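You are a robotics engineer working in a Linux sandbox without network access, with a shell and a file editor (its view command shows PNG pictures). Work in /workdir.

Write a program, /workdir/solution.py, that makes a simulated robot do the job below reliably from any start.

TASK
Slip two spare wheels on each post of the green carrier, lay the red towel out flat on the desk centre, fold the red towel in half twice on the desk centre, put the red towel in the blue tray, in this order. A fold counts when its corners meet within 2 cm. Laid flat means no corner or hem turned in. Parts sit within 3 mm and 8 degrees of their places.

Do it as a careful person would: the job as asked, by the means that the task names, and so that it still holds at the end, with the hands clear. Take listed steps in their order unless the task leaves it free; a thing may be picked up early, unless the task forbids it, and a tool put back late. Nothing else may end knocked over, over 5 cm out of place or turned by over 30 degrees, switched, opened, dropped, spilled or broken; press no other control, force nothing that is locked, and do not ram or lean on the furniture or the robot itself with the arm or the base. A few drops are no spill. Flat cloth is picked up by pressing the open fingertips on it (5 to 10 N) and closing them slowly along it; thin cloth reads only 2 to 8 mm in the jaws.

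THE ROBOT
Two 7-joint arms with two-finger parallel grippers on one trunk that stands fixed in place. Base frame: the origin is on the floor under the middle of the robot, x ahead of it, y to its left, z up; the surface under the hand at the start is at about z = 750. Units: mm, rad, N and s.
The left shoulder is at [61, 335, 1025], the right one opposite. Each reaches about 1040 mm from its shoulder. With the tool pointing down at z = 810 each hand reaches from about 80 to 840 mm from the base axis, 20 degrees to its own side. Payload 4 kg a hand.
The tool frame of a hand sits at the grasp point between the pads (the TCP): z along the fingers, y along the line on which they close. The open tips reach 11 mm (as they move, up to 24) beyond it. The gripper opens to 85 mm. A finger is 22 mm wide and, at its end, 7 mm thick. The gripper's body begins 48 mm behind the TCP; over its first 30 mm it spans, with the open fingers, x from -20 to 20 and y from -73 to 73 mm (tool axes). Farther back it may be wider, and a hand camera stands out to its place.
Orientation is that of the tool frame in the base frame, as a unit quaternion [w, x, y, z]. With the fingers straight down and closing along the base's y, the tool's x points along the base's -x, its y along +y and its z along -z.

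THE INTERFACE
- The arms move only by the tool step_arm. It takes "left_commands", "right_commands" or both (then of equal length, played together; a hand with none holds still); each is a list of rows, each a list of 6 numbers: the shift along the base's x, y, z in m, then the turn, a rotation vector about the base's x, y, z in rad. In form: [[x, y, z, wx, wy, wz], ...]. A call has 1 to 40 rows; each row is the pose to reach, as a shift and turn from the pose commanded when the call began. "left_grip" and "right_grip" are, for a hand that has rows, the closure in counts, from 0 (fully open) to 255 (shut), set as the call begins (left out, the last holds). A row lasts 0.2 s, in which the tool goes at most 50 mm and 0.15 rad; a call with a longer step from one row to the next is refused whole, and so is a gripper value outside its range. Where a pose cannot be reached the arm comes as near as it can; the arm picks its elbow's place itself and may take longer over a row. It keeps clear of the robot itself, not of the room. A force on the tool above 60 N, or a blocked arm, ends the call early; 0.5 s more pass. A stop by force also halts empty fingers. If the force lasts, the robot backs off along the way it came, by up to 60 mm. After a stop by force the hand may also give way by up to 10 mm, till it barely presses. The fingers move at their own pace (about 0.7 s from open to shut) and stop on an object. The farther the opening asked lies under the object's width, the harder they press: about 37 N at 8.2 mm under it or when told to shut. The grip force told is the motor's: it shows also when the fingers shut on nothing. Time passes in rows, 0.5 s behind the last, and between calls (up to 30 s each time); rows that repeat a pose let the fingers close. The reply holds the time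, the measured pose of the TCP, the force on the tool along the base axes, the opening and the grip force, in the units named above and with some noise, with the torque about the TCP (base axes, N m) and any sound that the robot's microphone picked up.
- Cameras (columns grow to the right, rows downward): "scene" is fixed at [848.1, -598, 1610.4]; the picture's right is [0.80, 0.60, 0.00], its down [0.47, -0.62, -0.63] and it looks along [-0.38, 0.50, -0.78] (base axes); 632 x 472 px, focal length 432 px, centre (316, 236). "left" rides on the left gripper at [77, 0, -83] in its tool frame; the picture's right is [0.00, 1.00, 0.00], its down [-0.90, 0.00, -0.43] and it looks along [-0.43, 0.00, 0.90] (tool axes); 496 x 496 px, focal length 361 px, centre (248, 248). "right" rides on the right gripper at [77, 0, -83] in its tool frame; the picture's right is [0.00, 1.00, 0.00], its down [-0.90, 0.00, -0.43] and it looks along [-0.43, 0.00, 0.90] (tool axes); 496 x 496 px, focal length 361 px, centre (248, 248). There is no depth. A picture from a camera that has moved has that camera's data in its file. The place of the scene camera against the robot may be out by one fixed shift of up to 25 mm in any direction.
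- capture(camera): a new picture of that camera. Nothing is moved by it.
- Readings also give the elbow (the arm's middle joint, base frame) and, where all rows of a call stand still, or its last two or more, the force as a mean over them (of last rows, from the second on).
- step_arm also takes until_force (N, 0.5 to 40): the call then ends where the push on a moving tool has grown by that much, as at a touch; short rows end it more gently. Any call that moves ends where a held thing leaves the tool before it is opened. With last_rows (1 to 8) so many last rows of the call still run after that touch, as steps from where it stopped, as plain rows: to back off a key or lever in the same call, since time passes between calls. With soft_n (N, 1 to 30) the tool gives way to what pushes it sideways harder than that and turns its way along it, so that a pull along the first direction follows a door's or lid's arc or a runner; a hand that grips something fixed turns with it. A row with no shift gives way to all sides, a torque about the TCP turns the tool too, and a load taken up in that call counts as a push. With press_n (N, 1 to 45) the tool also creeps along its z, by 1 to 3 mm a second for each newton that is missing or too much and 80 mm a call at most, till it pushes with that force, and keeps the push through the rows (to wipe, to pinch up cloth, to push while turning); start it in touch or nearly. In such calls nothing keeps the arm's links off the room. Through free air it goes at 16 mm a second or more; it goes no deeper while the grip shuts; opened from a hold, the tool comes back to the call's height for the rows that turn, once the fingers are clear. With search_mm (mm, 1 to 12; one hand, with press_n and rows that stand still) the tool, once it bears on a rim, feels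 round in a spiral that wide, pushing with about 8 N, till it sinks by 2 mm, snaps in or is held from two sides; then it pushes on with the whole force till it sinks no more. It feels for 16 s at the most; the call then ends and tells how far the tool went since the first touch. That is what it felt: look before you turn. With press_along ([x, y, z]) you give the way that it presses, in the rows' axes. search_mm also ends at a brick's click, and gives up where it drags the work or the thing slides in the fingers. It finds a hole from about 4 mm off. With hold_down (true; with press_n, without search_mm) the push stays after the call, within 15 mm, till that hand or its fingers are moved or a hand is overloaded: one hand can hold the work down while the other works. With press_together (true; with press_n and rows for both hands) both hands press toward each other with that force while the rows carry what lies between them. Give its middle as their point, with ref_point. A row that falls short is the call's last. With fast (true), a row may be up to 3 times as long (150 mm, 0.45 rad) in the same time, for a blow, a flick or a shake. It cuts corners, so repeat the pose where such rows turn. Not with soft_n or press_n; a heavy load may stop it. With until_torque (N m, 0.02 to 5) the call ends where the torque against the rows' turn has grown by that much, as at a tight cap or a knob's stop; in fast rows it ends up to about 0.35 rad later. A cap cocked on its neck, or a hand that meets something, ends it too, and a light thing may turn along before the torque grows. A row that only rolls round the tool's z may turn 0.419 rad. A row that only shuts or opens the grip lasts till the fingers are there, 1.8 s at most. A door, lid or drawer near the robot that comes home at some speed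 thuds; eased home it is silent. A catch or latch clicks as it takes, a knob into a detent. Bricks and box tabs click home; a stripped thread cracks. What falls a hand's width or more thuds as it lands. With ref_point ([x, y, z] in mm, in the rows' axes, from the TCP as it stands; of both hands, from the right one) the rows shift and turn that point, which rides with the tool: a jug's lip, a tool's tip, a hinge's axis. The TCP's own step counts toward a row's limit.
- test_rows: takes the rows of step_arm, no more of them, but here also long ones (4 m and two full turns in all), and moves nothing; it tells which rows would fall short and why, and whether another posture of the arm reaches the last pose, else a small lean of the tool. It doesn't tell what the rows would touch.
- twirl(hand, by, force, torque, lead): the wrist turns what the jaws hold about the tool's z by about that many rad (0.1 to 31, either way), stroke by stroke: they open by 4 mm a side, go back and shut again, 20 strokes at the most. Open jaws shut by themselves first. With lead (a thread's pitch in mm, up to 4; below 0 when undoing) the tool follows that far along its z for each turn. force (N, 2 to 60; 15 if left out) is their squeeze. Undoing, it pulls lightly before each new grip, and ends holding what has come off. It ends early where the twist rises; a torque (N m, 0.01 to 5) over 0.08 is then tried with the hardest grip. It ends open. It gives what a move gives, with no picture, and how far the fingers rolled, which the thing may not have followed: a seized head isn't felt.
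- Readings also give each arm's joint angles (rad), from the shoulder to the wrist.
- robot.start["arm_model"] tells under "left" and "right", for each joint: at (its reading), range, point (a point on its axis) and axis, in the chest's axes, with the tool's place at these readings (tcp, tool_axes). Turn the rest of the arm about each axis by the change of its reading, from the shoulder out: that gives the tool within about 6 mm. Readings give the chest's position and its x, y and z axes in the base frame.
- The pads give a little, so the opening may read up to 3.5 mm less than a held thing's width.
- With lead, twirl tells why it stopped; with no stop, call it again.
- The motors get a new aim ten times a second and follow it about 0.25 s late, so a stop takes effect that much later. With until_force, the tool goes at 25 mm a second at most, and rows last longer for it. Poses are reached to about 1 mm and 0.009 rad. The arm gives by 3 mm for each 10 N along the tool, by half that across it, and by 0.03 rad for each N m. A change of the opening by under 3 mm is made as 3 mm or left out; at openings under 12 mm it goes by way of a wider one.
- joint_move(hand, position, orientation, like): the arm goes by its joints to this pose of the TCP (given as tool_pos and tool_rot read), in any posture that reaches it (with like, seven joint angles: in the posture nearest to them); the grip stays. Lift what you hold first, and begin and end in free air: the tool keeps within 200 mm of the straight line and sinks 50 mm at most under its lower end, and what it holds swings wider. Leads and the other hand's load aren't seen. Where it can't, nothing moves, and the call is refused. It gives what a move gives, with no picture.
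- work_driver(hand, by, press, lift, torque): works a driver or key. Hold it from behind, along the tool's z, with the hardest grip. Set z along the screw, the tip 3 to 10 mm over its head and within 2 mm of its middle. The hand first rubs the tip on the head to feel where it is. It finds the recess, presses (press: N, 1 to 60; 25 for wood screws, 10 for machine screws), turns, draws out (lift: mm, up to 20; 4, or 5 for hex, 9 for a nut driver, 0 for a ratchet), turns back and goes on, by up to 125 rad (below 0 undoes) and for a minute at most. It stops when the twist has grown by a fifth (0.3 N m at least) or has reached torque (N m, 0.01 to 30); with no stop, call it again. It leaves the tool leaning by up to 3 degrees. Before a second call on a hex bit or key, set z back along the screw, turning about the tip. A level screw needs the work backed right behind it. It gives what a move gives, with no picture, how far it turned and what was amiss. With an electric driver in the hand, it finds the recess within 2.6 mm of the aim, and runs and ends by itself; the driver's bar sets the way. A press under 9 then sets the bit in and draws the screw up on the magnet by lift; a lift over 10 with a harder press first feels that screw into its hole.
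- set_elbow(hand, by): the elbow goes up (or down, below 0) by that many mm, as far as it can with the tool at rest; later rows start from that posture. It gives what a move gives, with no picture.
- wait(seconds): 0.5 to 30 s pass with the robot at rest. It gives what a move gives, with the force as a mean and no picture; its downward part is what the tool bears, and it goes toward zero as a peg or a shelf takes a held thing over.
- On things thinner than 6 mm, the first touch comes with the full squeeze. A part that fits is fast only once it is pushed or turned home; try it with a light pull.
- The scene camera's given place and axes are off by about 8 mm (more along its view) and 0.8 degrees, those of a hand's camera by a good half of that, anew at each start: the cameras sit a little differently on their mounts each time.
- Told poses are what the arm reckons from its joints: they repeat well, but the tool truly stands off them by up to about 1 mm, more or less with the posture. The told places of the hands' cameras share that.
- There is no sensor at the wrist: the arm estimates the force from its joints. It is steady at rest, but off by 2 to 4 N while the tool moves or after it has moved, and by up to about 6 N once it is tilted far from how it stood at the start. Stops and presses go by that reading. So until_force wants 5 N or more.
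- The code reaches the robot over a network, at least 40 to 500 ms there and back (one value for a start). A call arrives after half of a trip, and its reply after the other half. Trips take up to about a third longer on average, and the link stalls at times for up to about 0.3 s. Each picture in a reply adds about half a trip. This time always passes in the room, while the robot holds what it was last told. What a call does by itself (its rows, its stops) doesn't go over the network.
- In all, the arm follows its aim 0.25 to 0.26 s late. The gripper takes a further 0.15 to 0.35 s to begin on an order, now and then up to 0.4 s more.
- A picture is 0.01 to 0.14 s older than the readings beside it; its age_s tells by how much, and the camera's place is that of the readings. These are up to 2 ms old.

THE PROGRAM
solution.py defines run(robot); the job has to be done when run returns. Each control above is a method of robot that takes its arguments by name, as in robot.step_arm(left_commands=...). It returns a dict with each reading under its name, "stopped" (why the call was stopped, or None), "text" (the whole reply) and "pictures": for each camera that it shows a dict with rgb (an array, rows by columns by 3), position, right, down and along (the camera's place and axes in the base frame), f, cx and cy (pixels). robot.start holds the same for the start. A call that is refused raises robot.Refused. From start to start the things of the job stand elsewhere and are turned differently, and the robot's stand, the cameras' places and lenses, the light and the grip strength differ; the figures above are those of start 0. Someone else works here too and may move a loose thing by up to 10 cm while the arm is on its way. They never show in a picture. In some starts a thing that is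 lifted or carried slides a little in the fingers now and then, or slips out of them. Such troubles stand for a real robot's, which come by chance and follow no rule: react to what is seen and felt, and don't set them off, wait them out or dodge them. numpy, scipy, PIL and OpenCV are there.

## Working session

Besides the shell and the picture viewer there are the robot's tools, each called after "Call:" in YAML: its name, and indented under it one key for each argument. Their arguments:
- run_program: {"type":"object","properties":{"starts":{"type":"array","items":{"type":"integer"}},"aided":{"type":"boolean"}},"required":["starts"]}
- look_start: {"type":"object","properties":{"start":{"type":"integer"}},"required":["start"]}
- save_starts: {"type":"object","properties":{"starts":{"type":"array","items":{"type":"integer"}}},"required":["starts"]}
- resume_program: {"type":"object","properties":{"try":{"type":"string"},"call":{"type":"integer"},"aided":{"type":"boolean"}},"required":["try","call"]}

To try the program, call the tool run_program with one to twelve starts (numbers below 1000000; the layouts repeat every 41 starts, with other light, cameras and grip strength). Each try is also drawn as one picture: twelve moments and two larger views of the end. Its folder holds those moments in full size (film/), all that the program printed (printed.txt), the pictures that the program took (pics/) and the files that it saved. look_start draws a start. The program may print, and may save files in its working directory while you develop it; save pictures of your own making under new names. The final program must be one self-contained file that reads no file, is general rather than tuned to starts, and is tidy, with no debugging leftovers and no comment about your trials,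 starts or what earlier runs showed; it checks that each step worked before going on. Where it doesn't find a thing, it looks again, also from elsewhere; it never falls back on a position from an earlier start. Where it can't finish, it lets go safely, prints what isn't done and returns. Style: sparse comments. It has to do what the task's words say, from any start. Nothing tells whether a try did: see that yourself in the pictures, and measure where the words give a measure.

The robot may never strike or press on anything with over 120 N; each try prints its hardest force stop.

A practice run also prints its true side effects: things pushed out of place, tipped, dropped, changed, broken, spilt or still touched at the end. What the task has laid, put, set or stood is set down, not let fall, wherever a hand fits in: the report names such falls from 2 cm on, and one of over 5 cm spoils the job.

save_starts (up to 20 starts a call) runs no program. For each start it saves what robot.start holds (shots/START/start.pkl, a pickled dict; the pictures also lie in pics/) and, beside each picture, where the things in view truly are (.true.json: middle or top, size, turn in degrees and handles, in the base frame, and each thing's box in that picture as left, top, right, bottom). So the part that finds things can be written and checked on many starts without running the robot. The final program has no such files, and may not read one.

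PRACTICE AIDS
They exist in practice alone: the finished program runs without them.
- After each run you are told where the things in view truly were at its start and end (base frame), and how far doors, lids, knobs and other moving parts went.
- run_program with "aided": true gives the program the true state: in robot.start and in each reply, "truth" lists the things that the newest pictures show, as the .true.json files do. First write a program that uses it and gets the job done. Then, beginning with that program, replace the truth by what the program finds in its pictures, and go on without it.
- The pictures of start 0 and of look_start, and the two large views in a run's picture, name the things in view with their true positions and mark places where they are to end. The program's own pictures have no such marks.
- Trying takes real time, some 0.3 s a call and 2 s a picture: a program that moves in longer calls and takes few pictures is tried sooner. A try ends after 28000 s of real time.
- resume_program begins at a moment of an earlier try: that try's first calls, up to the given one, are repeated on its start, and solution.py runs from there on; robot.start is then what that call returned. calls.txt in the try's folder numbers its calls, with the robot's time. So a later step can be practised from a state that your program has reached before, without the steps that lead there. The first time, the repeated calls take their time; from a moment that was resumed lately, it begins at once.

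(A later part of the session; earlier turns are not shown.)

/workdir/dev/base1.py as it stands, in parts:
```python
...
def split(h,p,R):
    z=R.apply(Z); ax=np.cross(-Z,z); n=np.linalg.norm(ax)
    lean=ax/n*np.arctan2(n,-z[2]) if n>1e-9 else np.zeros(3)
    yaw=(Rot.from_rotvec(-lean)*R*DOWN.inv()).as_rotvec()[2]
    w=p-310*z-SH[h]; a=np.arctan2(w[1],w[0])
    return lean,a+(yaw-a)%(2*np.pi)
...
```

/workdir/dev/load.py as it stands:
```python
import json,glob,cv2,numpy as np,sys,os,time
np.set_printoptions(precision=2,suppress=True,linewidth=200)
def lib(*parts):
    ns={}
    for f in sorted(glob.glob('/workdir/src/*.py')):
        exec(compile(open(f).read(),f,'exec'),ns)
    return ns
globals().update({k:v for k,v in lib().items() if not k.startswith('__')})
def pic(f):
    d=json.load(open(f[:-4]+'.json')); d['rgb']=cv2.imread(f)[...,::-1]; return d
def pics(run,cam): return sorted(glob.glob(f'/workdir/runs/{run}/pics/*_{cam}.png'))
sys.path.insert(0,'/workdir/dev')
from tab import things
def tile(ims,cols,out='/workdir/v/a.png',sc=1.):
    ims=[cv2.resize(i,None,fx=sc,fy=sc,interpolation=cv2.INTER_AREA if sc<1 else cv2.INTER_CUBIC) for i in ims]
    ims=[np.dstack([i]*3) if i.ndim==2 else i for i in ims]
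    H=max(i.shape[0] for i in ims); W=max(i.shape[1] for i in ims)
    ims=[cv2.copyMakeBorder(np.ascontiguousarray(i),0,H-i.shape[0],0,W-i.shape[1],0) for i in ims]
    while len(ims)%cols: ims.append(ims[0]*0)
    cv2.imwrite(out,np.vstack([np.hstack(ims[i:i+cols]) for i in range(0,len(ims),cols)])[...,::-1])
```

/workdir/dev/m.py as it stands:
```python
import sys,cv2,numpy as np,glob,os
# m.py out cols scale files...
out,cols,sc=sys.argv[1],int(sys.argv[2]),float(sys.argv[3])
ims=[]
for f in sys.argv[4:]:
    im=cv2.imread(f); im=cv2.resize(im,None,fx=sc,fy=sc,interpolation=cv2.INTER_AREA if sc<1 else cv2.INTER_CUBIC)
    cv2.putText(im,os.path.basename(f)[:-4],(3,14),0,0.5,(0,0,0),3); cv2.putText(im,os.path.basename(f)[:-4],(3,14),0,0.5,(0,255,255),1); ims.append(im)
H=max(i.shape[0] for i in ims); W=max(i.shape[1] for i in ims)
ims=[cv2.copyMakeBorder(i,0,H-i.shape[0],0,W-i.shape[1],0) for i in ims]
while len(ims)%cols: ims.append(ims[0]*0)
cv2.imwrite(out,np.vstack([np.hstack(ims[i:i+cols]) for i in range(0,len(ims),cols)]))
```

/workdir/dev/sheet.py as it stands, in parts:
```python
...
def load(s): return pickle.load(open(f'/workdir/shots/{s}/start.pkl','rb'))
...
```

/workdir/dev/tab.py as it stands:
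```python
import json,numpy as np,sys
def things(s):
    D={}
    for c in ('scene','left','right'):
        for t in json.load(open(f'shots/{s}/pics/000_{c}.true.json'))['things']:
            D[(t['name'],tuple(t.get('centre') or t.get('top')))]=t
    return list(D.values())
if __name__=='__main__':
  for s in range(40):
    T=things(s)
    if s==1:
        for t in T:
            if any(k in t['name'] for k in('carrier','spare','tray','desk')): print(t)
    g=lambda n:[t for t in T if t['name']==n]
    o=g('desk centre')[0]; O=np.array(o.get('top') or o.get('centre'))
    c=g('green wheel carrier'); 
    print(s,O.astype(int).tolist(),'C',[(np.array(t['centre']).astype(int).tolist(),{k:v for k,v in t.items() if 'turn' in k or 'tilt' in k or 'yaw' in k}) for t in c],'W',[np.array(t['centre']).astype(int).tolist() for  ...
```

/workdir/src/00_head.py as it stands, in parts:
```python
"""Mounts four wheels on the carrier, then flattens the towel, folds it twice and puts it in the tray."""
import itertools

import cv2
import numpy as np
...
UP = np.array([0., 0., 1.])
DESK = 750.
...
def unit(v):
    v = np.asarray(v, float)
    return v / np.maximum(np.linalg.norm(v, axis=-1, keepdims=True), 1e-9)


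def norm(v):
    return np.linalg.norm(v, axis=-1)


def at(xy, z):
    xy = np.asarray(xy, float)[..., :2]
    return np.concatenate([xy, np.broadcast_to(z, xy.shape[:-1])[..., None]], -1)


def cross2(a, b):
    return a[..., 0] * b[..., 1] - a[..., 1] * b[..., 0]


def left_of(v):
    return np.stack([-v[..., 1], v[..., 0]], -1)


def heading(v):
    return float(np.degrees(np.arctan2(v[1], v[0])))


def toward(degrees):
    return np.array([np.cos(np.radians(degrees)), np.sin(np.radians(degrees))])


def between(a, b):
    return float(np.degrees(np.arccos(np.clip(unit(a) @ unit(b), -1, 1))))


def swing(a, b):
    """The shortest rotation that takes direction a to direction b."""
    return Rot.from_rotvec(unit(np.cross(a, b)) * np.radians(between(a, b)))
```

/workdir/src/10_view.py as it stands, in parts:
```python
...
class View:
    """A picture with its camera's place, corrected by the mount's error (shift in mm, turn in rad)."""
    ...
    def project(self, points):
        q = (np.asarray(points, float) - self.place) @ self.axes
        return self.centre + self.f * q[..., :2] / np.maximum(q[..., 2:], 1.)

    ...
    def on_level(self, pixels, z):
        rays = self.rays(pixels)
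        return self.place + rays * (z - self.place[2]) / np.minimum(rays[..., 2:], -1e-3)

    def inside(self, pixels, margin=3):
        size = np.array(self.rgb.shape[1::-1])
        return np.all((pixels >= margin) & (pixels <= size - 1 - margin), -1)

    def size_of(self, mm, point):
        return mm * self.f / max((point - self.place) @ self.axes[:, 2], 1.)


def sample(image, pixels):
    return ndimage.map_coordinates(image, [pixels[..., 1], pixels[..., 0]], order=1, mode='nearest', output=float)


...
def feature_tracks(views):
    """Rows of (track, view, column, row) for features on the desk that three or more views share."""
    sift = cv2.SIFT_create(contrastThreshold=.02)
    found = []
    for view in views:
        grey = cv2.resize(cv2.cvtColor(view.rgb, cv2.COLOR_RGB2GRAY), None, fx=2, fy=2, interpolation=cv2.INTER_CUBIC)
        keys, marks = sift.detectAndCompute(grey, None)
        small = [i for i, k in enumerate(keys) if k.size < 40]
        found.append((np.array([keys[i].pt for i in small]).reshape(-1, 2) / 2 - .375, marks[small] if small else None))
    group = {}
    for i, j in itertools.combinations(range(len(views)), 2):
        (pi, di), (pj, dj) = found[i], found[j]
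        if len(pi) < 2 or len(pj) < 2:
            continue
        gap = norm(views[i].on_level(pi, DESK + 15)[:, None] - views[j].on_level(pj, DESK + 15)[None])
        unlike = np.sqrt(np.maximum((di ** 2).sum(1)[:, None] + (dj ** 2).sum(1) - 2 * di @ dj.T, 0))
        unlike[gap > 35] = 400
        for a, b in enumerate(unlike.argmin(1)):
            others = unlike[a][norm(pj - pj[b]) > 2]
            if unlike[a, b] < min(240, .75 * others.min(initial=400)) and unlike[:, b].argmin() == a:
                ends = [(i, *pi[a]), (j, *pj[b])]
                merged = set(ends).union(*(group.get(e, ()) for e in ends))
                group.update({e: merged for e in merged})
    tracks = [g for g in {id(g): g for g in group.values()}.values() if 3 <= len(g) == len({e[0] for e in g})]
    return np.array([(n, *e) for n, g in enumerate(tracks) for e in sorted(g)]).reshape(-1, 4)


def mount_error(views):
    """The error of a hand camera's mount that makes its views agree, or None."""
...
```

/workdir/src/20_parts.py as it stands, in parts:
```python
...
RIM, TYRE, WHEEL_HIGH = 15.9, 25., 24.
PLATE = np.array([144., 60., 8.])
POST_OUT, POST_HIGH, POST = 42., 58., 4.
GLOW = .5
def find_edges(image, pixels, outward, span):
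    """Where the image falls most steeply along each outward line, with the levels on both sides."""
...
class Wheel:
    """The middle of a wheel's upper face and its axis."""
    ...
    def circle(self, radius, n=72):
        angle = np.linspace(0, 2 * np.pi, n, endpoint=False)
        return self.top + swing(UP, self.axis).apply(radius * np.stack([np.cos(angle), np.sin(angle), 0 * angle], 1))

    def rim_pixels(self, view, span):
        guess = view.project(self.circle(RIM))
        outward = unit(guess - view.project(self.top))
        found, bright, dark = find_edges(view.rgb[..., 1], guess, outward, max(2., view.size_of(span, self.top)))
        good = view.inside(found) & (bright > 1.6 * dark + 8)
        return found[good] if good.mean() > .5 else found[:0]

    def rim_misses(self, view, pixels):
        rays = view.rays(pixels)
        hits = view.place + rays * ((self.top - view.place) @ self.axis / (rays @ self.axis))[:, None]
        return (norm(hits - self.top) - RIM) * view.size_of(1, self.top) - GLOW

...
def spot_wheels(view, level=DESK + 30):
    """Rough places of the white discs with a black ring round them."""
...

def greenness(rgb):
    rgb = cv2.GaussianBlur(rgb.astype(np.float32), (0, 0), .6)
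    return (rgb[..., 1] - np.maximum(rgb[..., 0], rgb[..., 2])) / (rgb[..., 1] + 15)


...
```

View /workdir/v/a.png

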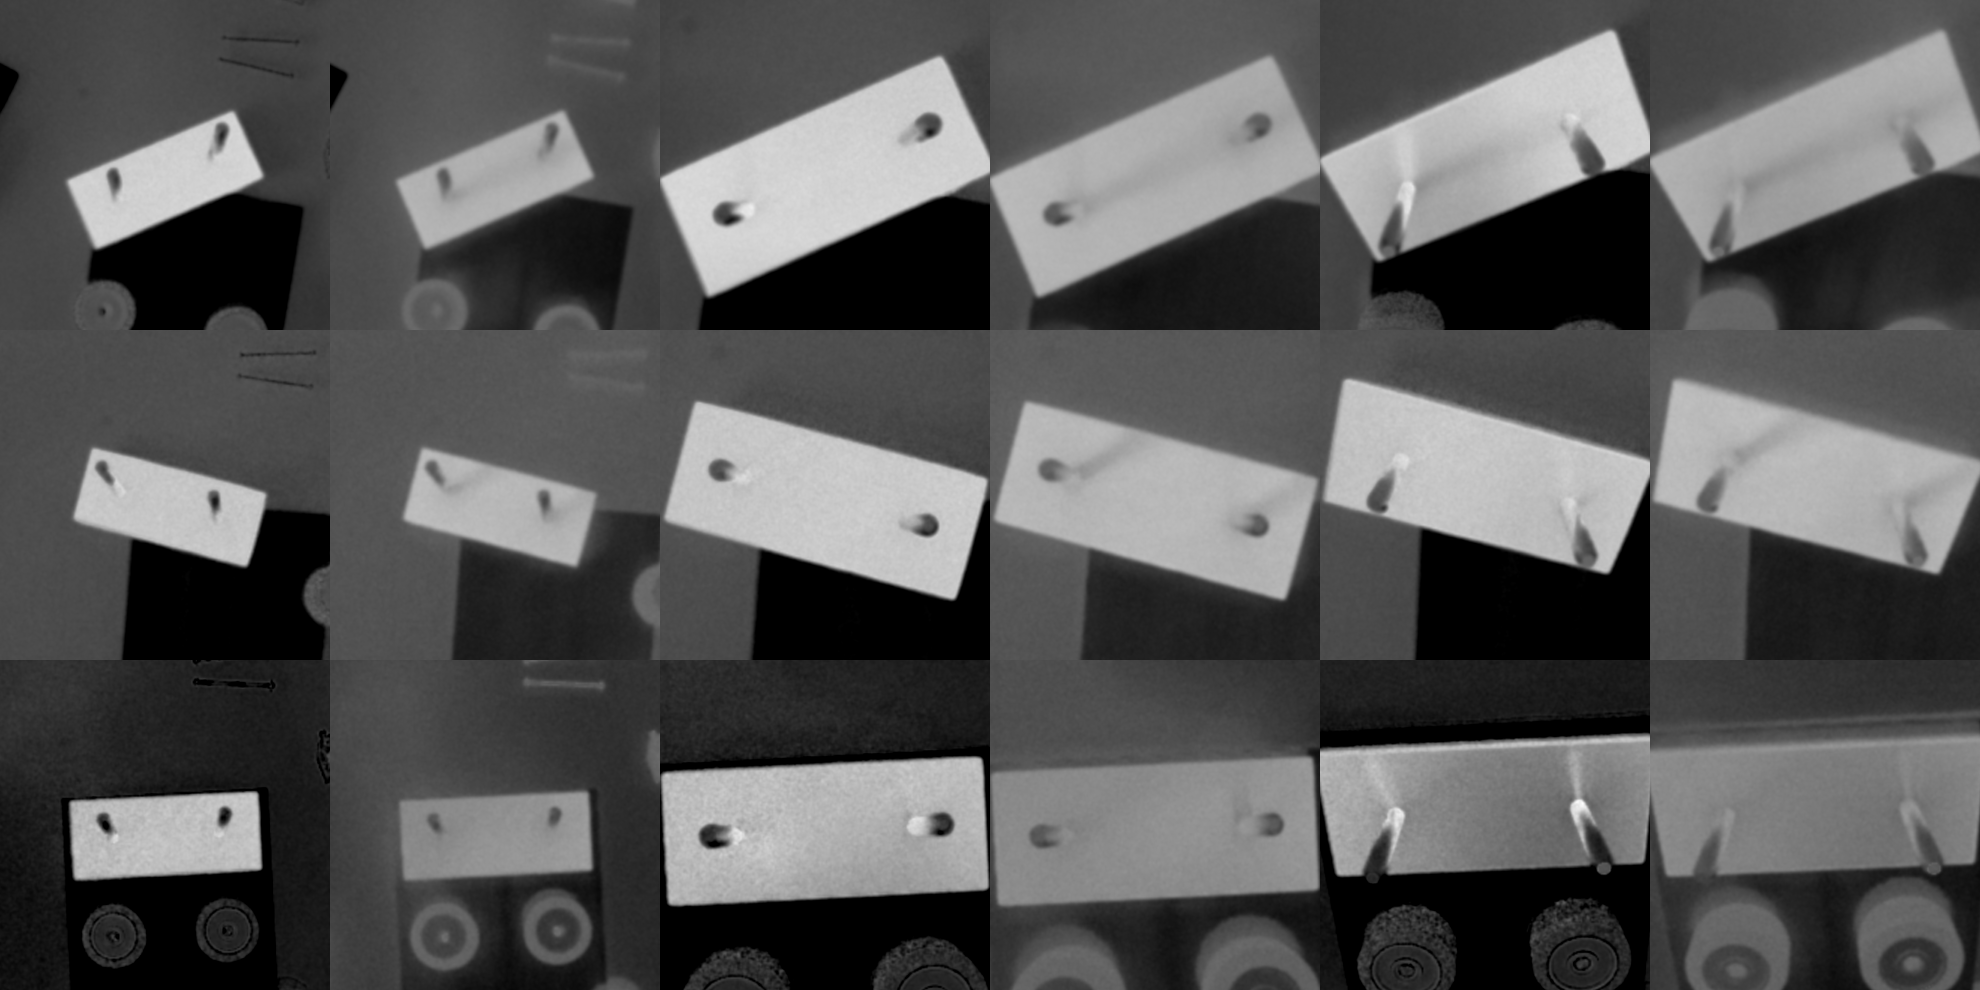

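```bash
cd /workdir && python - <<'E'
s=open('src/20_parts.py').read()
i=s.index("def greenness(rgb):")
s=s[:i]+'''def greenness(view):
    """Green over red and blue: as a share of the brightness, and plainly."""
    red, green, blue = cv2.split(cv2.GaussianBlur(view.rgb.astype(np.float32), (0, 0), .6))
    return (green - np.maximum(red, blue)) / (green + 15), green - red


class Carrier:
    """The middle of the plate's upper face, its turn, and the wheels on each post."""

    def __init__(self, top, turn, load=(0, 0)):
        self.top, self.turn, self.load = np.array(top, float), turn, tuple(load)
        self.along, self.across, self.axis = turn.as_matrix().T

    def on_post(self, post, height):
        return self.top + self.along * POST_OUT * (2 * post - 1) + self.axis * height

    def upper_wheel(self, post):
        return Wheel(self.on_post(post, self.load[post] * WHEEL_HIGH + LIP), self.axis)

    def corners(self):
        return self.top + self.turn.apply(np.array(list(itertools.product((-.5, .5), (-.5, .5), (0, -1)))) * PLATE)

    def moved(self, x):
        return Carrier(self.top + x[:3], Rot.from_rotvec(x[3:] / 50) * self.turn, self.load)

    def plate_pixels(self, view, green, span):
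        corners = view.project(self.corners())
        ring = cv2.convexHull(corners.astype(np.float32), returnPoints=False)[:, 0]
        edges = []
        for i, j in zip(ring, np.roll(ring, -1)):
            if i // 2 != j // 2:
                guess = corners[i] + np.linspace(.05, .95, 24)[:, None] * (corners[j] - corners[i])
                outward = np.tile(-left_of(unit(corners[j] - corners[i])), (len(guess), 1))
                found = find_edges(green[1], guess, outward, max(2., view.size_of(span, self.top)))[0]
                good = view.inside(found) & (sample(green[0], found - 3 * outward) > .08) & (sample(green[0], found + 3 * outward) < .03)
                for post in np.flatnonzero(self.load):
                    wheel = self.upper_wheel(post)
                    for rim in (wheel.top, wheel.middle, self.on_post(post, 0)):
                        good &= norm(found - view.project(rim)) > view.size_of(TYRE + 2, rim)
                edges += [(i, j, *p) for p in found[good]]
        return np.array(edges).reshape(-1, 4)

    def plate_misses(self, view, edges):
        corners = view.project(self.corners())
        a, b = corners[edges[:, 0].astype(int)], corners[edges[:, 1].astype(int)]
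        return cross2(unit(b - a), edges[:, 2:] - a)

    def tip_circle(self, view, post):
        ball = self.on_post(post, BALL)
        middle = view.project(ball)
        return middle, view.size_of(POST, ball), toward(heading(middle - view.project(self.on_post(post, 0))) + np.linspace(-105, 105, 21)).T

    def tip_pixels(self, view, green, post, span):
        middle, radius, outward = self.tip_circle(view, post)
        found = find_edges(-green[1], middle + radius * outward, outward, max(1.5, radius * min(span, 2) / POST))[0]
        return found[view.inside(found) & (sample(green[0], found + 3 * outward) > .08)]

    def tip_misses(self, view, post, pixels):
        middle, radius, _ = self.tip_circle(view, post)
        return norm(pixels - middle) - radius

    def tip_contrast(self, view, green, post):
        middle, radius, outward = self.tip_circle(view, post)
        return (sample(green[0], middle + 1.35 * radius * outward) - sample(green[0], middle + .65 * radius * outward)).mean()

    def leaned(self, views, greens):
        """This carrier with the lean that puts the tips of its bare posts where the views show them."""
        leans = [Carrier(self.top, Rot.from_rotvec([a, b, 0]) * swing(self.axis, UP) * self.turn, self.load)
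                 for a in np.arange(-.16, .17, .02) for b in np.arange(-.16, .17, .02)]
        return max(leans, key=lambda c: sum(c.tip_contrast(v, g, p) for v, g in zip(views, greens) for p in (0, 1) if not c.load[p]))

    def evidence(self, views, greens, span, posts):
        """Functions that tell, in pixels, how far a carrier is from the edges seen near this one's."""
        terms = []
        for view, green in zip(views, greens):
            terms.append(partial(Carrier.plate_misses, view=view, edges=self.plate_pixels(view, green, span)))
            for post in posts:
                if self.load[post]:
                    terms.append(partial(Carrier.wheel_misses, view=view, post=post, pixels=self.upper_wheel(post).rim_pixels(view, span)))
                else:
                    terms.append(partial(Carrier.tip_misses, view=view, post=post, pixels=self.tip_pixels(view, green, post, span)))
        return terms

    def wheel_misses(self, view, post, pixels):
        return .6 * self.upper_wheel(post).rim_misses(view, pixels)

    def refined(self, views):
        """The carrier near this one that the views show, or None."""
        carrier, greens = self, [greenness(v) for v in views]
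        for span, posts in ((9., ()), (4., ()), (5., (0, 1)), (2.5, (0, 1)), (1.2, (0, 1))):
            if span == 5. and not all(self.load):
                carrier = carrier.leaned(views, greens)
            terms, stiff = carrier.evidence(views, greens, span, posts), np.array([0, 0, 1, 5, 5, 0]) * (not posts) + .1
            fit = least_squares(lambda x: np.concatenate([t(carrier.moved(x)) for t in terms] + [x * stiff]),
                                np.zeros(6), loss='soft_l1', f_scale=span / 3)
            carrier = carrier.moved(fit.x)
        carrier.terms = terms
        hits = np.array([(abs(t(carrier)) < 1.2).sum() for t in terms]).reshape(-1, 3).sum(0)
        return carrier if hits[0] > 25 and hits[1:].min() > 10 else None


def spot_carrier(view):
    """Rough place of the bare green plate."""
    mask = cv2.morphologyEx((greenness(view)[0] > .08).astype(np.uint8), cv2.MORPH_OPEN, np.ones((2, 2)))
    best = 30, None
    for outline in cv2.findContours(mask, cv2.RETR_EXTERNAL, cv2.CHAIN_APPROX_NONE)[0]:
        if len(outline) > 30:
            flat = view.on_level(outline[:, 0], DESK + 11)[:, :2]
            middle, (a, b), angle = cv2.minAreaRect(flat.astype(np.float32))
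            miss = abs(max(a, b) - PLATE[0]) + abs(min(a, b) - PLATE[1])
            if miss < best[0]:
                best = miss, Carrier(at(middle, DESK + 12), Rot.from_euler('z', angle + 90 * (a < b), degrees=True))
    return best[1]


'''
s=s.replace("POST_OUT, POST_HIGH, POST = 42., 58., 4.","POST_OUT, POST_HIGH, POST, BALL = 42., 60., 4., 55.\nLIP = 1.")
s=s.replace("[144., 60., 8.]","[144., 60., 6.]")
open('src/20_parts.py','w').write(s)
h=open('src/00_head.py').read().replace("import itertools\n","import itertools\nfrom functools import partial\n")
open('src/00_head.py','w').write(h)
E
cat > dev/t_car.py <<'E'
from load import *
G=Wheel.refined.__globals__
ims=[]
for s in (1,5,11,13,14,23):
    F=pics(f'023_start{s}','right')[1:9]; e=np.load(f'/workdir/dev/mount{s}.npy')
    V=[View(pic(f),e) for f in F]
    T=things(s); TC=[t for t in T if t['name']=='green wheel carrier'][0]
    c0=spot_carrier(V[0]); t=time.time(); c=c0.refined(V); t=time.time()-t
    if c is None: print(s,'none'); continue
    keep={k:np.copy(G[k]) for k in ('PLATE','POST_OUT','BALL','POST')}
    def res(x):
        G['PLATE']=keep['PLATE']+x[6:9]; G['POST_OUT']=keep['POST_OUT']+x[9]; G['BALL']=keep['BALL']+x[10]; G['POST']=keep['POST']+x[11]
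        return np.concatenate([t(c.moved(x[:6])) for t in c.terms])
    r=least_squares(res,np.zeros(12),loss='soft_l1',f_scale=.3); res(r.x); print(s,'%.1fs'%t,'geom',[G[k].round(2) for k in keep],np.median(abs(r.fun)).round(2),c.moved(r.x[:6]).top[2].round(1)); G.update(keep)
    print('  carrier',c.top+c.axis*27-TC['centre'],round(heading(c.along)%180,1),TC['yaw']%180,round(between(c.axis,UP),1),TC['tilt'])
    for sel in ([5],[5,0],[5,6],[5,7],[1,2]):
        d=c0.refined([V[i] for i in sel]); print('     ',sel,None if d is None else (d.on_post(0,60)-c.on_post(0,60),d.on_post(1,60)-c.on_post(1,60),round(between(d.axis,c.axis),1)))
    for v in (V[3],V[5],V[6],V[7]):
        p=v.project(c.top+c.axis*20); K=3; o=p-110
        im=cv2.warpAffine(v.rgb,np.array([[K,0,-K*o[0]],[0,K,-K*o[1]]]),(660,660),flags=cv2.INTER_CUBIC)
        for P in list(c.corners())+[c.on_post(i,h) for i in (0,1) for h in (0,60)]:
            cv2.circle(im,tuple(np.round((v.project(P)-o)*K).astype(int)),2,(255,0,0),-1)
        ims.append(im)
tile(ims[:8],4,sc=.75)
E
python dev/t_car.py
```

```text
1 0.5s geom [array([143.6 ,  59.04,   3.92]), np.float64(40.74), np.float64(53.78), np.float64(4.05)] 0.18 763.9
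  carrier [1.11 1.19 3.08] 122.8 123.0 4.8 4
      [5] None
      [5, 0] (array([-1.16,  0.27, -0.7 ]), array([-1.09,  0.35, -1.58]), 0.8)
      [5, 6] None
      [5, 7] None
      [1, 2] None
5 0.5s geom [array([143.58,  59.57,   4.92]), np.float64(40.83), np.float64(52.39), np.float64(4.18)] 0.17 765.9
  carrier [-0.54 -0.18  3.07] 45.1 45.0 0.3 0
      [5] None
      [5, 0] (array([-0.08, -0.29, -0.32]), array([-0.06, -0.32, -0.08]), 0.3)
      [5, 6] None
      [5, 7] None
      [1, 2] None
11 none
13 none
14 0.5s geom [array([143.75,  59.79,   3.49]), np.float64(40.8), np.float64(53.28), np.float64(4.07)] 0.24 765.6
  carrier [-0.06  1.29  3.18] 91.4 92.0 1.1 0
      [5] None
      [5, 0] (array([-0.13,  0.33, -0.15]), array([-0.31,  0.32, -0.4 ]), 0.2)
      [5, 6] (array([0.04, 0.48, 0.08]), array([-0.06,  0.47, -0.21]), 0.2)
      [5, 7] None
      [1, 2] None
23 none
```

View /workdir/v/a.png

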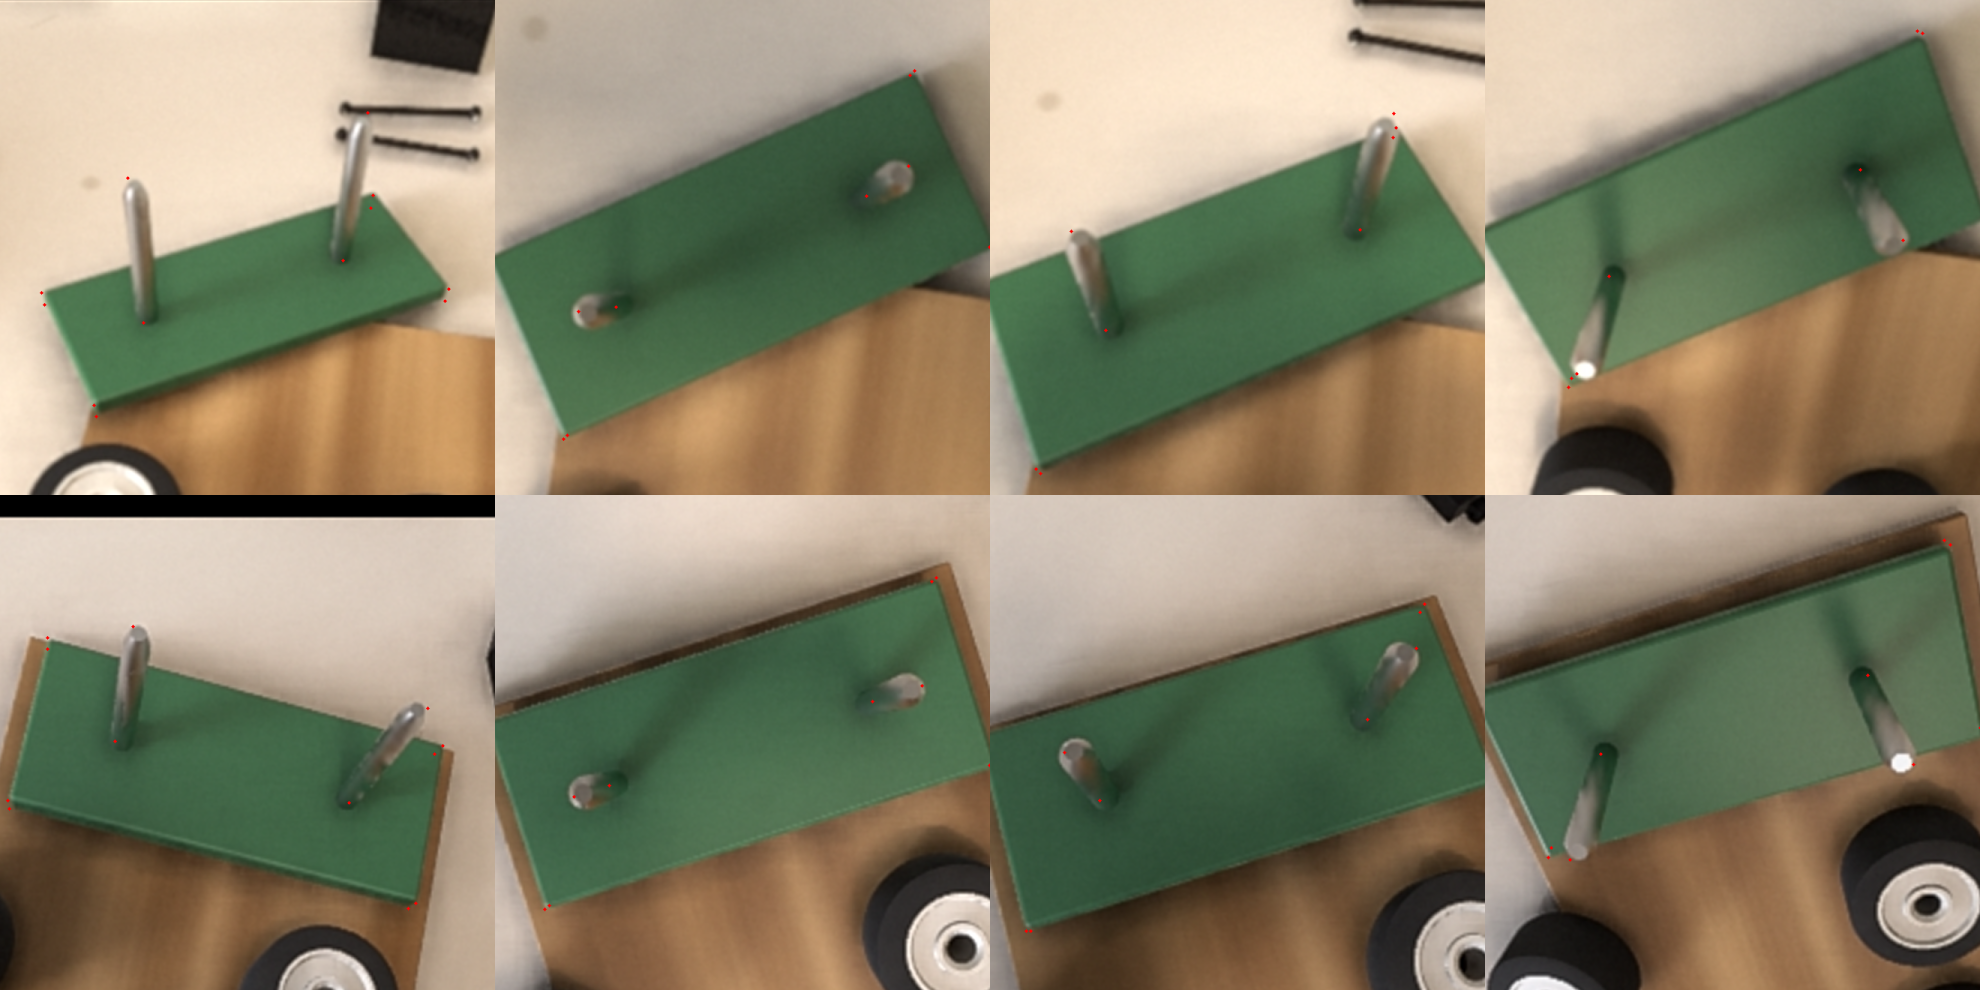

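```bash
cd /workdir && sed -i 's/\[144., 60., 6.\]/[143.7, 59.5, 4.5]/; s/= 42., 60., 4., 55./= 40.8, 58., 4.1, 53./' src/20_parts.py && python dev/t_car.py
```

```text
1 0.3s geom [array([143.47,  59.03,   3.76]), np.float64(40.19), np.float64(53.54), np.float64(4.2)] 0.14 763.9
  carrier [0.79 1.17 3.54] 122.8 123.0 4.5 4
      [5] (array([-0.54, -0.05, -0.56]), array([-0.47,  0.01, -0.82]), 0.3)
      [5, 0] (array([-0.33, -0.08, -0.48]), array([-0.29, -0.04, -0.58]), 0.1)
      [5, 6] (array([-0.42, -0.09, -0.31]), array([-0.35, -0.04, -0.42]), 0.3)
      [5, 7] (array([-0.71,  0.02,  0.02]), array([-0.65,  0.08, -0.36]), 0.3)
      [1, 2] None
5 0.4s geom [array([143.62,  59.62,   4.7 ]), np.float64(40.08), np.float64(52.57), np.float64(4.25)] 0.15 765.8
  carrier [-0.35 -0.18  3.53] 45.1 45.0 0.2 0
      [5] (array([-0.27, -0.01, -0.11]), array([-0.27, -0.01,  0.03]), 0.1)
      [5, 0] (array([-0.16,  0.01,  0.02]), array([-0.17,  0.02,  0.1 ]), 0.1)
      [5, 6] (array([-0.3 , -0.24,  0.04]), array([-0.32, -0.23,  0.4 ]), 0.3)
      [5, 7] (array([-0.11,  0.2 , -0.  ]), array([-0.12,  0.2 , -0.03]), 0.1)
      [1, 2] (array([ 0.15, -0.21, -0.61]), array([ 0.18, -0.24, -0.69]), 0.1)
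11 0.3s geom [array([143.05,  59.41,   4.43]), np.float64(40.14), np.float64(52.8), np.float64(4.18)] 0.22 764.5
  carrier [-1.35  1.43  3.08] 79.4 79.0 1.8 1
      [5] (array([-0.16, -0.39, -1.26]), array([-0.24, -0.36, -0.68]), 0.4)
      [5, 0] (array([-0.04, -0.19, -0.91]), array([-0.1 , -0.17, -0.59]), 0.2)
      [5, 6] (array([-0.14, -0.26, -0.75]), array([-0.17, -0.24, -0.46]), 0.3)
      [5, 7] (array([-0.32, -0.64, -0.77]), array([-0.36, -0.62, -0.05]), 0.5)
      [1, 2] None
13 0.3s geom [array([142.42,  58.39,   7.39]), np.float64(39.9), np.float64(52.03), np.float64(4.28)] 0.33 766.9
  carrier [1.56 2.04 4.07] 112.6 112.0 2.9 2
      [5] (array([ 0.16, -0.26, -0.95]), array([ 0.16, -0.26, -0.56]), 0.3)
      [5, 0] (array([ 0.27, -0.36, -1.04]), array([ 0.23, -0.37, -0.61]), 0.3)
      [5, 6] (array([ 0.18, -0.43, -0.12]), array([ 0.28, -0.38,  0.03]), 0.2)
      [5, 7] (array([-0.22, -0.05, -0.23]), array([-0.4 , -0.12, -0.05]), 0.2)
      [1, 2] None
14 0.4s geom [array([143.75,  59.8 ,   3.53]), np.float64(39.98), np.float64(53.27), np.float64(4.15)] 0.19 765.5
  carrier [-0.09  0.32  3.53] 91.5 92.0 0.1 0
      [5] (array([-0.03, -0.24, -0.2 ]), array([-0.02, -0.25,  0.15]), 0.3)
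      [5, 0] (array([-0.02,  0.08, -0.09]), array([-0.01,  0.08, -0.04]), 0.1)
      [5, 6] (array([0.07, 0.11, 0.03]), array([0.06, 0.11, 0.11]), 0.1)
      [5, 7] None
      [1, 2] (array([ 0.5 ,  0.12, -0.53]), array([ 0.47,  0.12, -0.7 ]), 0.1)
23 0.4s geom [array([143.19,  59.56,   4.14]), np.float64(40.08), np.float64(52.43), np.float64(4.12)] 0.2 764.2
  carrier [-0.14 -0.    3.82] 45.3 45.0 4.0 4
      [5] (array([-0.43, -0.46, -0.9 ]), array([-0.46, -0.4 , -0.58]), 0.2)
      [5, 0] (array([-0.34, -0.4 , -0.76]), array([-0.34, -0.38, -0.47]), 0.2)
      [5, 6] None
      [5, 7] (array([-0.78, -0.73, -0.66]), array([-0.76, -0.69,  0.15]), 0.6)
      [1, 2] None
```

```bash
cd /workdir && sed -i 's/= 40.8, 58., 4.1, 53./= 40., 57., 4.15, 52.8/; s/\[143.7, 59.5, 4.5\]/[143.5, 59.5, 4.5]/' src/20_parts.py && cat > dev/t_st.py <<'E'
from load import *
import pickle
for s in range(40):
    S=pickle.load(open(f'/workdir/shots/{s}/start.pkl','rb'))
    T=things(s); TC=[t for t in T if t['name']=='green wheel carrier']
    TW=[t for t in T if t['name']=='white-rimmed spare wheel']
    out=[]
    for c in ('scene','right','left'):
        v=View(S['pictures'][c]); k=spot_carrier(v); W=spot_wheels(v)
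        out.append((None if k is None or not TC else int(norm(k.top[:2]-TC[0]['centre'][:2])), len(W), sum(min(norm(w.top[:2]-t['centre'][:2]) for t in TW)>45 for w in W)))
    d=max(norm(np.array(TC[0]['centre'][:2])+sg*40*toward(TC[0]['yaw'])-[61,-335]) for sg in(-1,1)) if TC else 0
    dw=[norm(np.array(t['centre'][:2])-[61,-335]) for t in TW]
    print(s,[tuple(map(lambda x:x if x is None else int(x),o)) for o in out],'post',int(d),'wheels',int(min(dw)),int(max(dw)),np.array(S['left_tool_pos']).astype(int),np.array(S['right_tool_pos']).astype(int),S['pictures']['right']['f'],S['pictures']['left']['f'])
E
python dev/t_st.py; python dev/m.py v/a.png 2 1.3 shots/{5,26,13,30}/pics/000_scene.png
```

```text
0 [(15, 4, 0), (4, 4, 0), (None, 0, 0)] post 538 wheels 351 522 [ 537   77 1027] [ 488 -436 1032] 360.6 360.6
1 [(18, 4, 0), (8, 5, 1), (None, 0, 0)] post 693 wheels 476 571 [ 431  158 1075] [ 502 -206 1053] 360.6 360.6
2 [(12, 2, 0), (4, 4, 0), (None, 1, 1)] post 625 wheels 474 552 [ 375   30 1046] [ 425 -338 1083] 360.6 360.6
3 [(12, 4, 0), (3, 4, 0), (None, 1, 1)] post 591 wheels 401 521 [ 543  -22 1060] [ 435 -417 1099] 360.6 360.6
4 [(39, 2, 0), (3, 4, 0), (None, 0, 0)] post 579 wheels 401 505 [ 542   30 1099] [ 430 -332 1070] 360.6 360.6
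5 [(18, 4, 0), (6, 4, 0), (None, 0, 0)] post 487 wheels 278 418 [ 375  -21 1028] [ 171 -662 1090] 360.6 360.6
6 [(23, 2, 0), (6, 4, 0), (None, 0, 0)] post 561 wheels 365 487 [ 502  204 1053] [ 477 -260 1033] 360.6 360.6
7 [(4, 4, 0), (3, 4, 0), (None, 0, 0)] post 631 wheels 465 557 [ 439  135 1082] [ 477 -260 1063] 360.6 360.6
8 [(7, 4, 0), (2, 5, 1), (None, 0, 0)] post 583 wheels 393 512 [ 540   52 1084] [ 448 -307 1106] 360.6 360.6
9 [(12, 4, 0), (5, 4, 0), (None, 0, 0)] post 583 wheels 404 514 [ 375   24 1045] [ 516 -419 1035] 360.6 360.6
10 [(8, 4, 0), (7, 4, 0), (None, 1, 1)] post 680 wheels 511 602 [ 449   98 1091] [ 458 -291 1062] 360.6 360.6
11 [(14, 2, 0), (12, 4, 0), (None, 0, 0)] post 733 wheels 484 649 [ 423  178 1107] [ 480 -253 1061] 360.6 360.6
12 [(20, 1, 0), (5, 4, 0), (None, 0, 0)] post 638 wheels 405 522 [ 430  161 1094] [ 424 -176 1104] 360.6 360.6
13 [(11, 4, 0), (9, 4, 0), (None, 0, 0)] post 722 wheels 506 645 [ 447  106 1089] [ 460 -288 1079] 360.6 360.6
14 [(8, 2, 0), (4, 4, 0), (None, 0, 0)] post 550 wheels 361 477 [ 541   48 1061] [ 483 -398 1053] 360.6 360.6
15 [(27, 3, 0), (3, 4, 0), (None, 0, 0)] post 660 wheels 408 529 [ 430  161 1054] [ 494 -222 1057] 360.6 360.6
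16 [(4, 4, 0), (14, 4, 0), (18, 1, 0)] post 713 wheels 558 640 [ 427  168 1080] [ 510 -187 1042] 360.6 360.6
17 [(8, 5, 1), (12, 4, 0), (None, 0, 0)] post 685 wheels 499 617 [ 438  138 1115] [ 414 -200 1128] 360.6 360.6
18 [(30, 2, 0), (3, 4, 0), (None, 1, 1)] post 692 wheels 439 577 [ 420  187 1129] [ 412 -206 1083] 360.6 360.6
19 [(3, 4, 0), (4, 4, 0), (18, 0, 0)] post 681 wheels 475 557 [ 453   77 1111] [ 442 -315 1096] 360.6 360.6
20 [(44, 4, 2), (7, 4, 0), (None, 1, 0)] post 533 wheels 374 459 [ 376    4 1104] [ 484 -453 1021] 360.6 360.6
21 [(23, 1, 0), (4, 4, 0), (None, 0, 0)] post 606 wheels 423 508 [ 526  133 1025] [ 429 -334 1082] 360.6 360.6
22 [(17, 6, 2), (9, 4, 0), (None, 0, 0)] post 577 wheels 424 503 [ 509  190 1022] [ 457 -293 1084] 360.6 360.6
23 [(11, 3, 0), (5, 5, 1), (None, 0, 0)] post 598 wheels 356 459 [ 450   93 1033] [ 446 -310 1107] 360.6 360.6
24 [(9, 4, 0), (11, 4, 0), (None, 0, 0)] post 758 wheels 527 616 [ 543    4 1090] [ 490 -447 1021] 360.6 360.6
25 [(26, 2, 0), (6, 4, 0), (None, 0, 0)] post 650 wheels 483 578 [ 449   95 1077] [ 477 -259 1060] 360.6 360.6
26 [(38, 4, 1), (4, 4, 0), (None, 0, 0)] post 553 wheels 316 475 [ 538  -73 1028] [ 207 -781 1020] 360.6 360.6
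27 [(32, 4, 0), (21, 4, 0), (None, 1, 1)] post 684 wheels 505 618 [ 427  168 1071] [ 456 -295 1025] 360.6 360.6
28 [(5, 2, 0), (11, 4, 0), (None, 0, 0)] post 548 wheels 353 475 [ 543   -4 1062] [ 474 -409 1022] 360.6 360.6
29 [(30, 4, 0), (13, 4, 0), (None, 0, 0)] post 670 wheels 463 565 [ 370   63 1130] [ 509 -481 1050] 360.6 360.6
30 [(17, 4, 0), (9, 4, 0), (None, 0, 0)] post 582 wheels 404 507 [ 452   85 1063] [ 461 -289 1067] 360.6 360.6
31 [(40, 4, 2), (1, 4, 0), (None, 1, 1)] post 533 wheels 368 459 [ 543   -3 1068] [ 428 -334 1071] 360.6 360.6
32 [(8, 3, 0), (8, 4, 0), (None, 0, 0)] post 591 wheels 412 517 [ 452   83 1086] [ 463 -399 1120] 360.6 360.6
33 [(5, 4, 0), (5, 4, 0), (None, 0, 0)] post 682 wheels 452 558 [ 542   31 1071] [ 457 -292 1056] 360.6 360.6
34 [(44, 3, 3), (10, 4, 0), (11, 2, 0)] post 710 wheels 548 638 [ 426  171 1126] [ 498 -216 1062] 360.6 360.6
35 [(12, 3, 0), (11, 4, 0), (None, 1, 0)] post 666 wheels 400 564 [ 447  104 1052] [ 399 -227 1098] 360.6 360.6
36 [(16, 2, 0), (2, 4, 0), (None, 0, 0)] post 689 wheels 404 564 [ 492  229 1042] [ 402 -221 1107] 360.6 360.6
37 [(15, 5, 1), (4, 4, 0), (None, 0, 0)] post 713 wheels 457 557 [ 441  128 1052] [ 393 -238 1121] 360.6 360.6
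38 [(20, 2, 0), (1, 5, 1), (None, 0, 0)] post 659 wheels 500 585 [ 439  135 1084] [ 433 -327 1114] 360.6 360.6
39 [(15, 3, 0), (9, 4, 0), (None, 0, 0)] post 642 wheels 471 573 [ 497  217 1045] [ 500 -212 1021] 360.6 360.6
```

View /workdir/v/a.png

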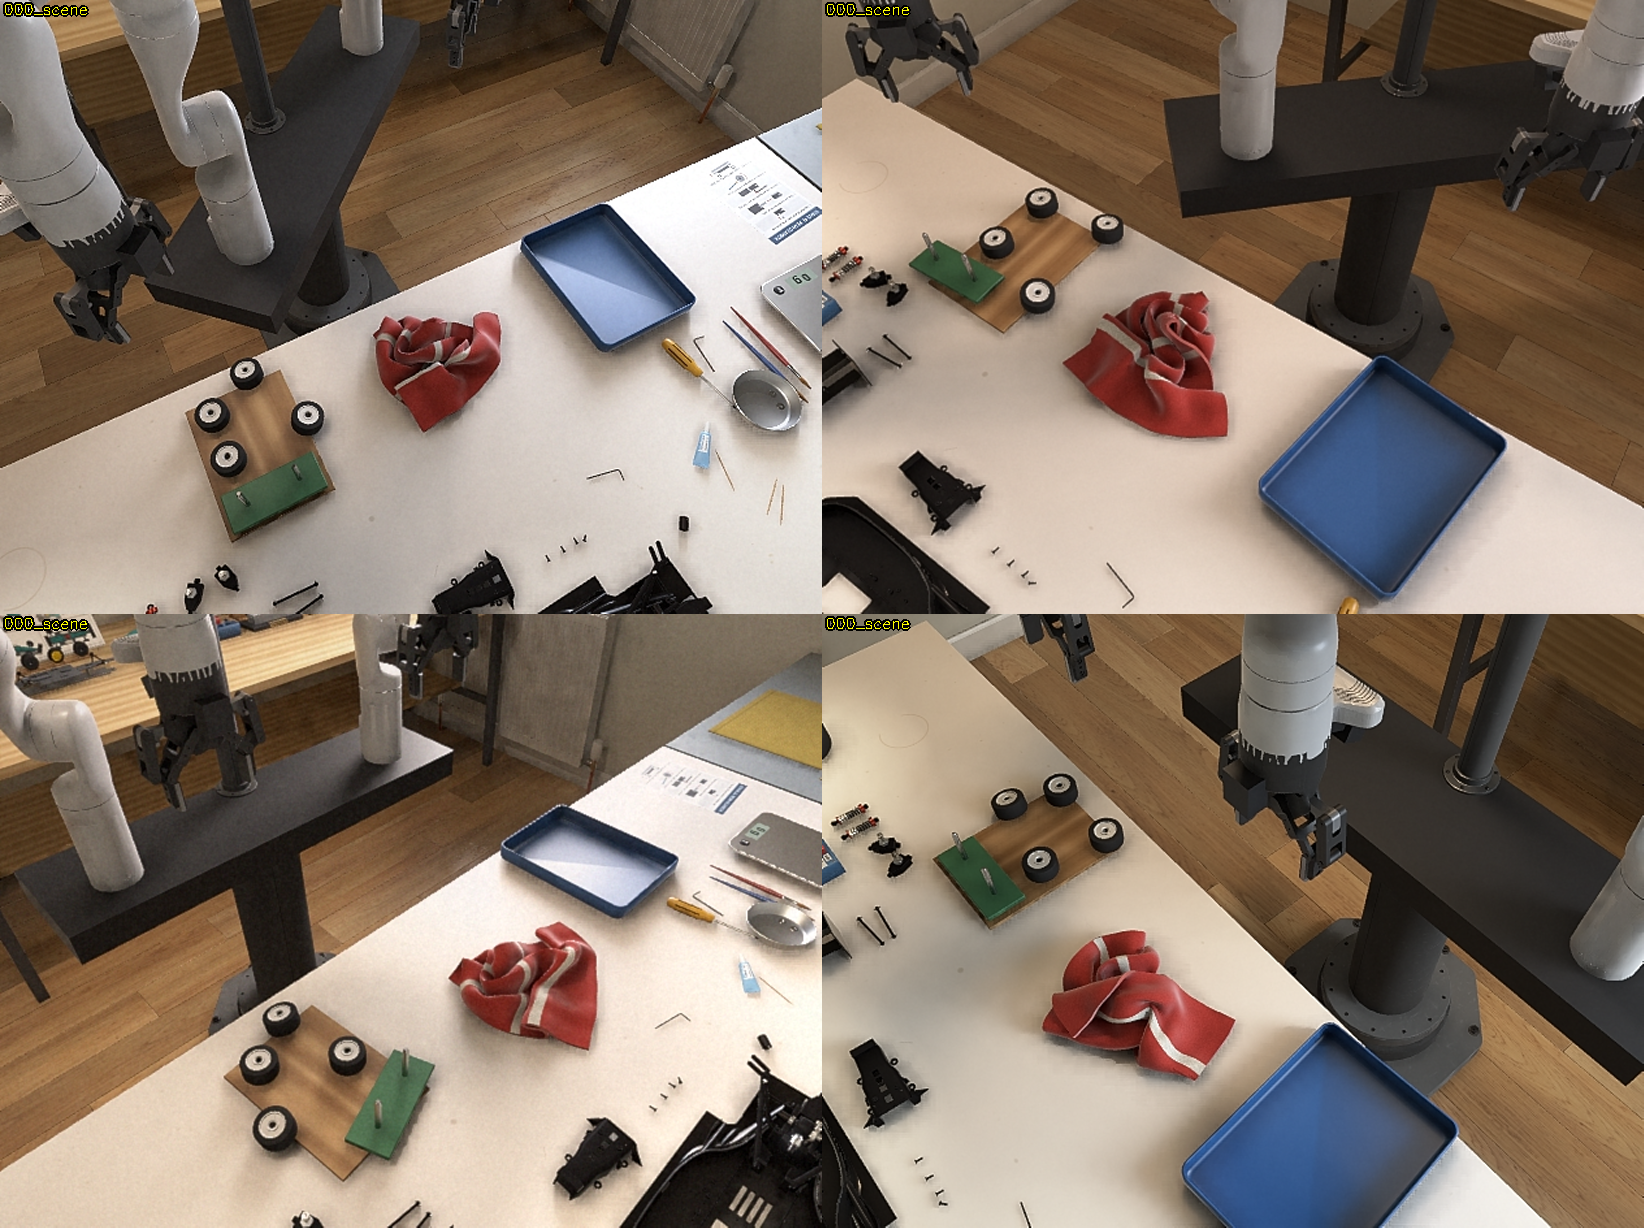

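```bash
cd /workdir && python - <<'E'
s=open('src/10_view.py').read()
s=s.replace("sift = cv2.SIFT_create(contrastThreshold=.02)","sift = cv2.SIFT_create(900, contrastThreshold=.02, enable_precise_upscale=True)")
s=s.replace("""        grey = cv2.resize(cv2.cvtColor(view.rgb, cv2.COLOR_RGB2GRAY), None, fx=2, fy=2, interpolation=cv2.INTER_CUBIC)
        keys, marks = sift.detectAndCompute(grey, None)
        small = [i for i, k in enumerate(keys) if k.size < 40]
        found.append((np.array([keys[i].pt for i in small]).reshape(-1, 2) / 2 - .375, marks[small] if small else None))
""","""        keys, marks = sift.detectAndCompute(cv2.GaussianBlur(view.rgb[..., 1], (0, 0), .5), None)
        small = [i for i, k in enumerate(keys) if k.size < 14]
        found.append((np.array([keys[i].pt for i in small]).reshape(-1, 2), marks[small] if small else None))
""")
s=s.replace("unlike[a, b] < min(240, .75 * others.min(initial=400))","unlike[a, b] < min(220, .75 * others.min(initial=400))")
s=s.replace("if 3 <= len(g) ==","if len(g) ==").replace("that three or more views share","that several views share")
open('src/10_view.py','w').write(s)
E
cat > dev/t_cal.py <<'E'
from load import *
for s in (1,5,11,13,14,23):
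    ref=np.load(f'/workdir/dev/mount{s}.npy'); print(s,'ref',ref[:3],np.degrees(ref[3:]))
    for cam in ('right','left'):
        F=pics(f'023_start{s}',cam)[1:]
        if not F: continue
        for sel in ([0,1,2,3,4],) + (([0,1,2,3,7],[0,1,2,3,4,6,7],) if cam=='right' else ()):
            V=[View(pic(F[i])) for i in sel]; t=time.time()
            r=feature_tracks(V); e=mount_error(V)
            print('  ',cam,sel,len(set(r[:,0])),None if e is None else (e[:3],np.degrees(e[3:])),'%.1fs'%(time.time()-t))
E
python dev/t_cal.py
```

```text
1 ref [-1.4  -4.48 -2.92] [0.26 0.08 0.03]
   right [0, 1, 2, 3, 4] 139 None 2.0s
   right [0, 1, 2, 3, 7] 134 (array([-0.75,  2.06, -0.42]), array([ 0.46,  0.03, -0.01])) 2.1s
   right [0, 1, 2, 3, 4, 6, 7] 171 (array([-1.08, -4.8 , -2.53]), array([ 0.21,  0.03, -0.01])) 1.3s
   left [0, 1, 2, 3, 4] 180 (array([ 3.25, -0.12,  1.62]), array([-0.43, -0.18,  0.11])) 0.7s
5 ref [-5.31  2.04 -0.85] [-0.37  0.09 -0.37]
   right [0, 1, 2, 3, 4] 193 (array([-6.25,  0.67, -6.05]), array([-0.58,  0.24,  1.08])) 1.6s
   right [0, 1, 2, 3, 7] 192 (array([-23.16,  -1.49, -25.1 ]), array([-0.65,  2.58, -0.04])) 1.3s
   right [0, 1, 2, 3, 4, 6, 7] 285 (array([-4.99,  2.34, -0.86]), array([-0.28,  0.08, -0.32])) 3.7s
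11 ref [-3.32  4.05 -9.56] [-0.16 -0.05  0.45]
   right [0, 1, 2, 3, 4] 196 (array([-0.11,  1.32, -0.59]), array([-0.62, -0.26, -0.09])) 0.9s
   right [0, 1, 2, 3, 7] 169 (array([-3.7 ,  3.3 , -8.52]), array([-0.29,  0.01,  0.53])) 2.2s
   right [0, 1, 2, 3, 4, 6, 7] 255 (array([-3.9 ,  3.07, -9.57]), array([-0.33,  0.05,  0.6 ])) 1.7s
   left [0, 1, 2, 3, 4] 244 (array([-0.49, -0.37,  2.95]), array([-0.25, -0.26,  0.22])) 1.0s
13 ref [-4.39  5.17  0.63] [-0.3   0.48 -0.55]
   right [0, 1, 2, 3, 4] 183 (array([ 4.04,  4.93, -7.69]), array([-0.43, -1.05,  1.46])) 3.4s
   right [0, 1, 2, 3, 7] 146 (array([0.25, 2.04, 1.53]), array([-0.51, -0.33, -0.04])) 0.8s
   right [0, 1, 2, 3, 4, 6, 7] 228 (array([-2.6 ,  5.09,  0.94]), array([-0.32,  0.1 , -0.17])) 2.2s
   left [0, 1, 2, 3, 4] 209 (array([ 2.95, -1.47, -2.79]), array([-0.07,  0.06,  0.73])) 0.7s
14 ref [-1.66  3.14  4.01] [-0.28  0.11  0.14]
   right [0, 1, 2, 3, 4] 84 (array([-3.13,  0.78, -5.86]), array([-0.68,  0.41, -0.87])) 3.5s
   right [0, 1, 2, 3, 7] 89 (array([-0.27,  1.33, -0.4 ]), array([-0.63, -0.07, -0.09])) 0.5s
   right [0, 1, 2, 3, 4, 6, 7] 118 (array([-1.95,  2.68,  3.62]), array([-0.36,  0.18, -0.01])) 0.8s
   left [0, 1, 2, 3, 4] 193 (array([-3.05, -0.11, -1.23]), array([ 0.14,  0.01, -2.87])) 1.0s
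23 ref [0.05 0.22 1.15] [-0.28 -0.24  0.47]
   right [0, 1, 2, 3, 4] 93 (array([0.67, 2.05, 2.34]), array([ 0.  , -0.35,  0.02])) 1.7s
   right [0, 1, 2, 3, 7] 86 (array([0.6 , 1.92, 1.28]), array([-0.04, -0.28,  0.48])) 0.6s
   right [0, 1, 2, 3, 4, 6, 7] 142 (array([-0.03,  1.19,  2.02]), array([-0.12, -0.2 ,  0.33])) 1.7s
   left [0, 1, 2, 3, 4] 126 (array([ 5.45, -2.87,  2.16]), array([-0.06, -0.1 ,  0.53])) 0.6s
```

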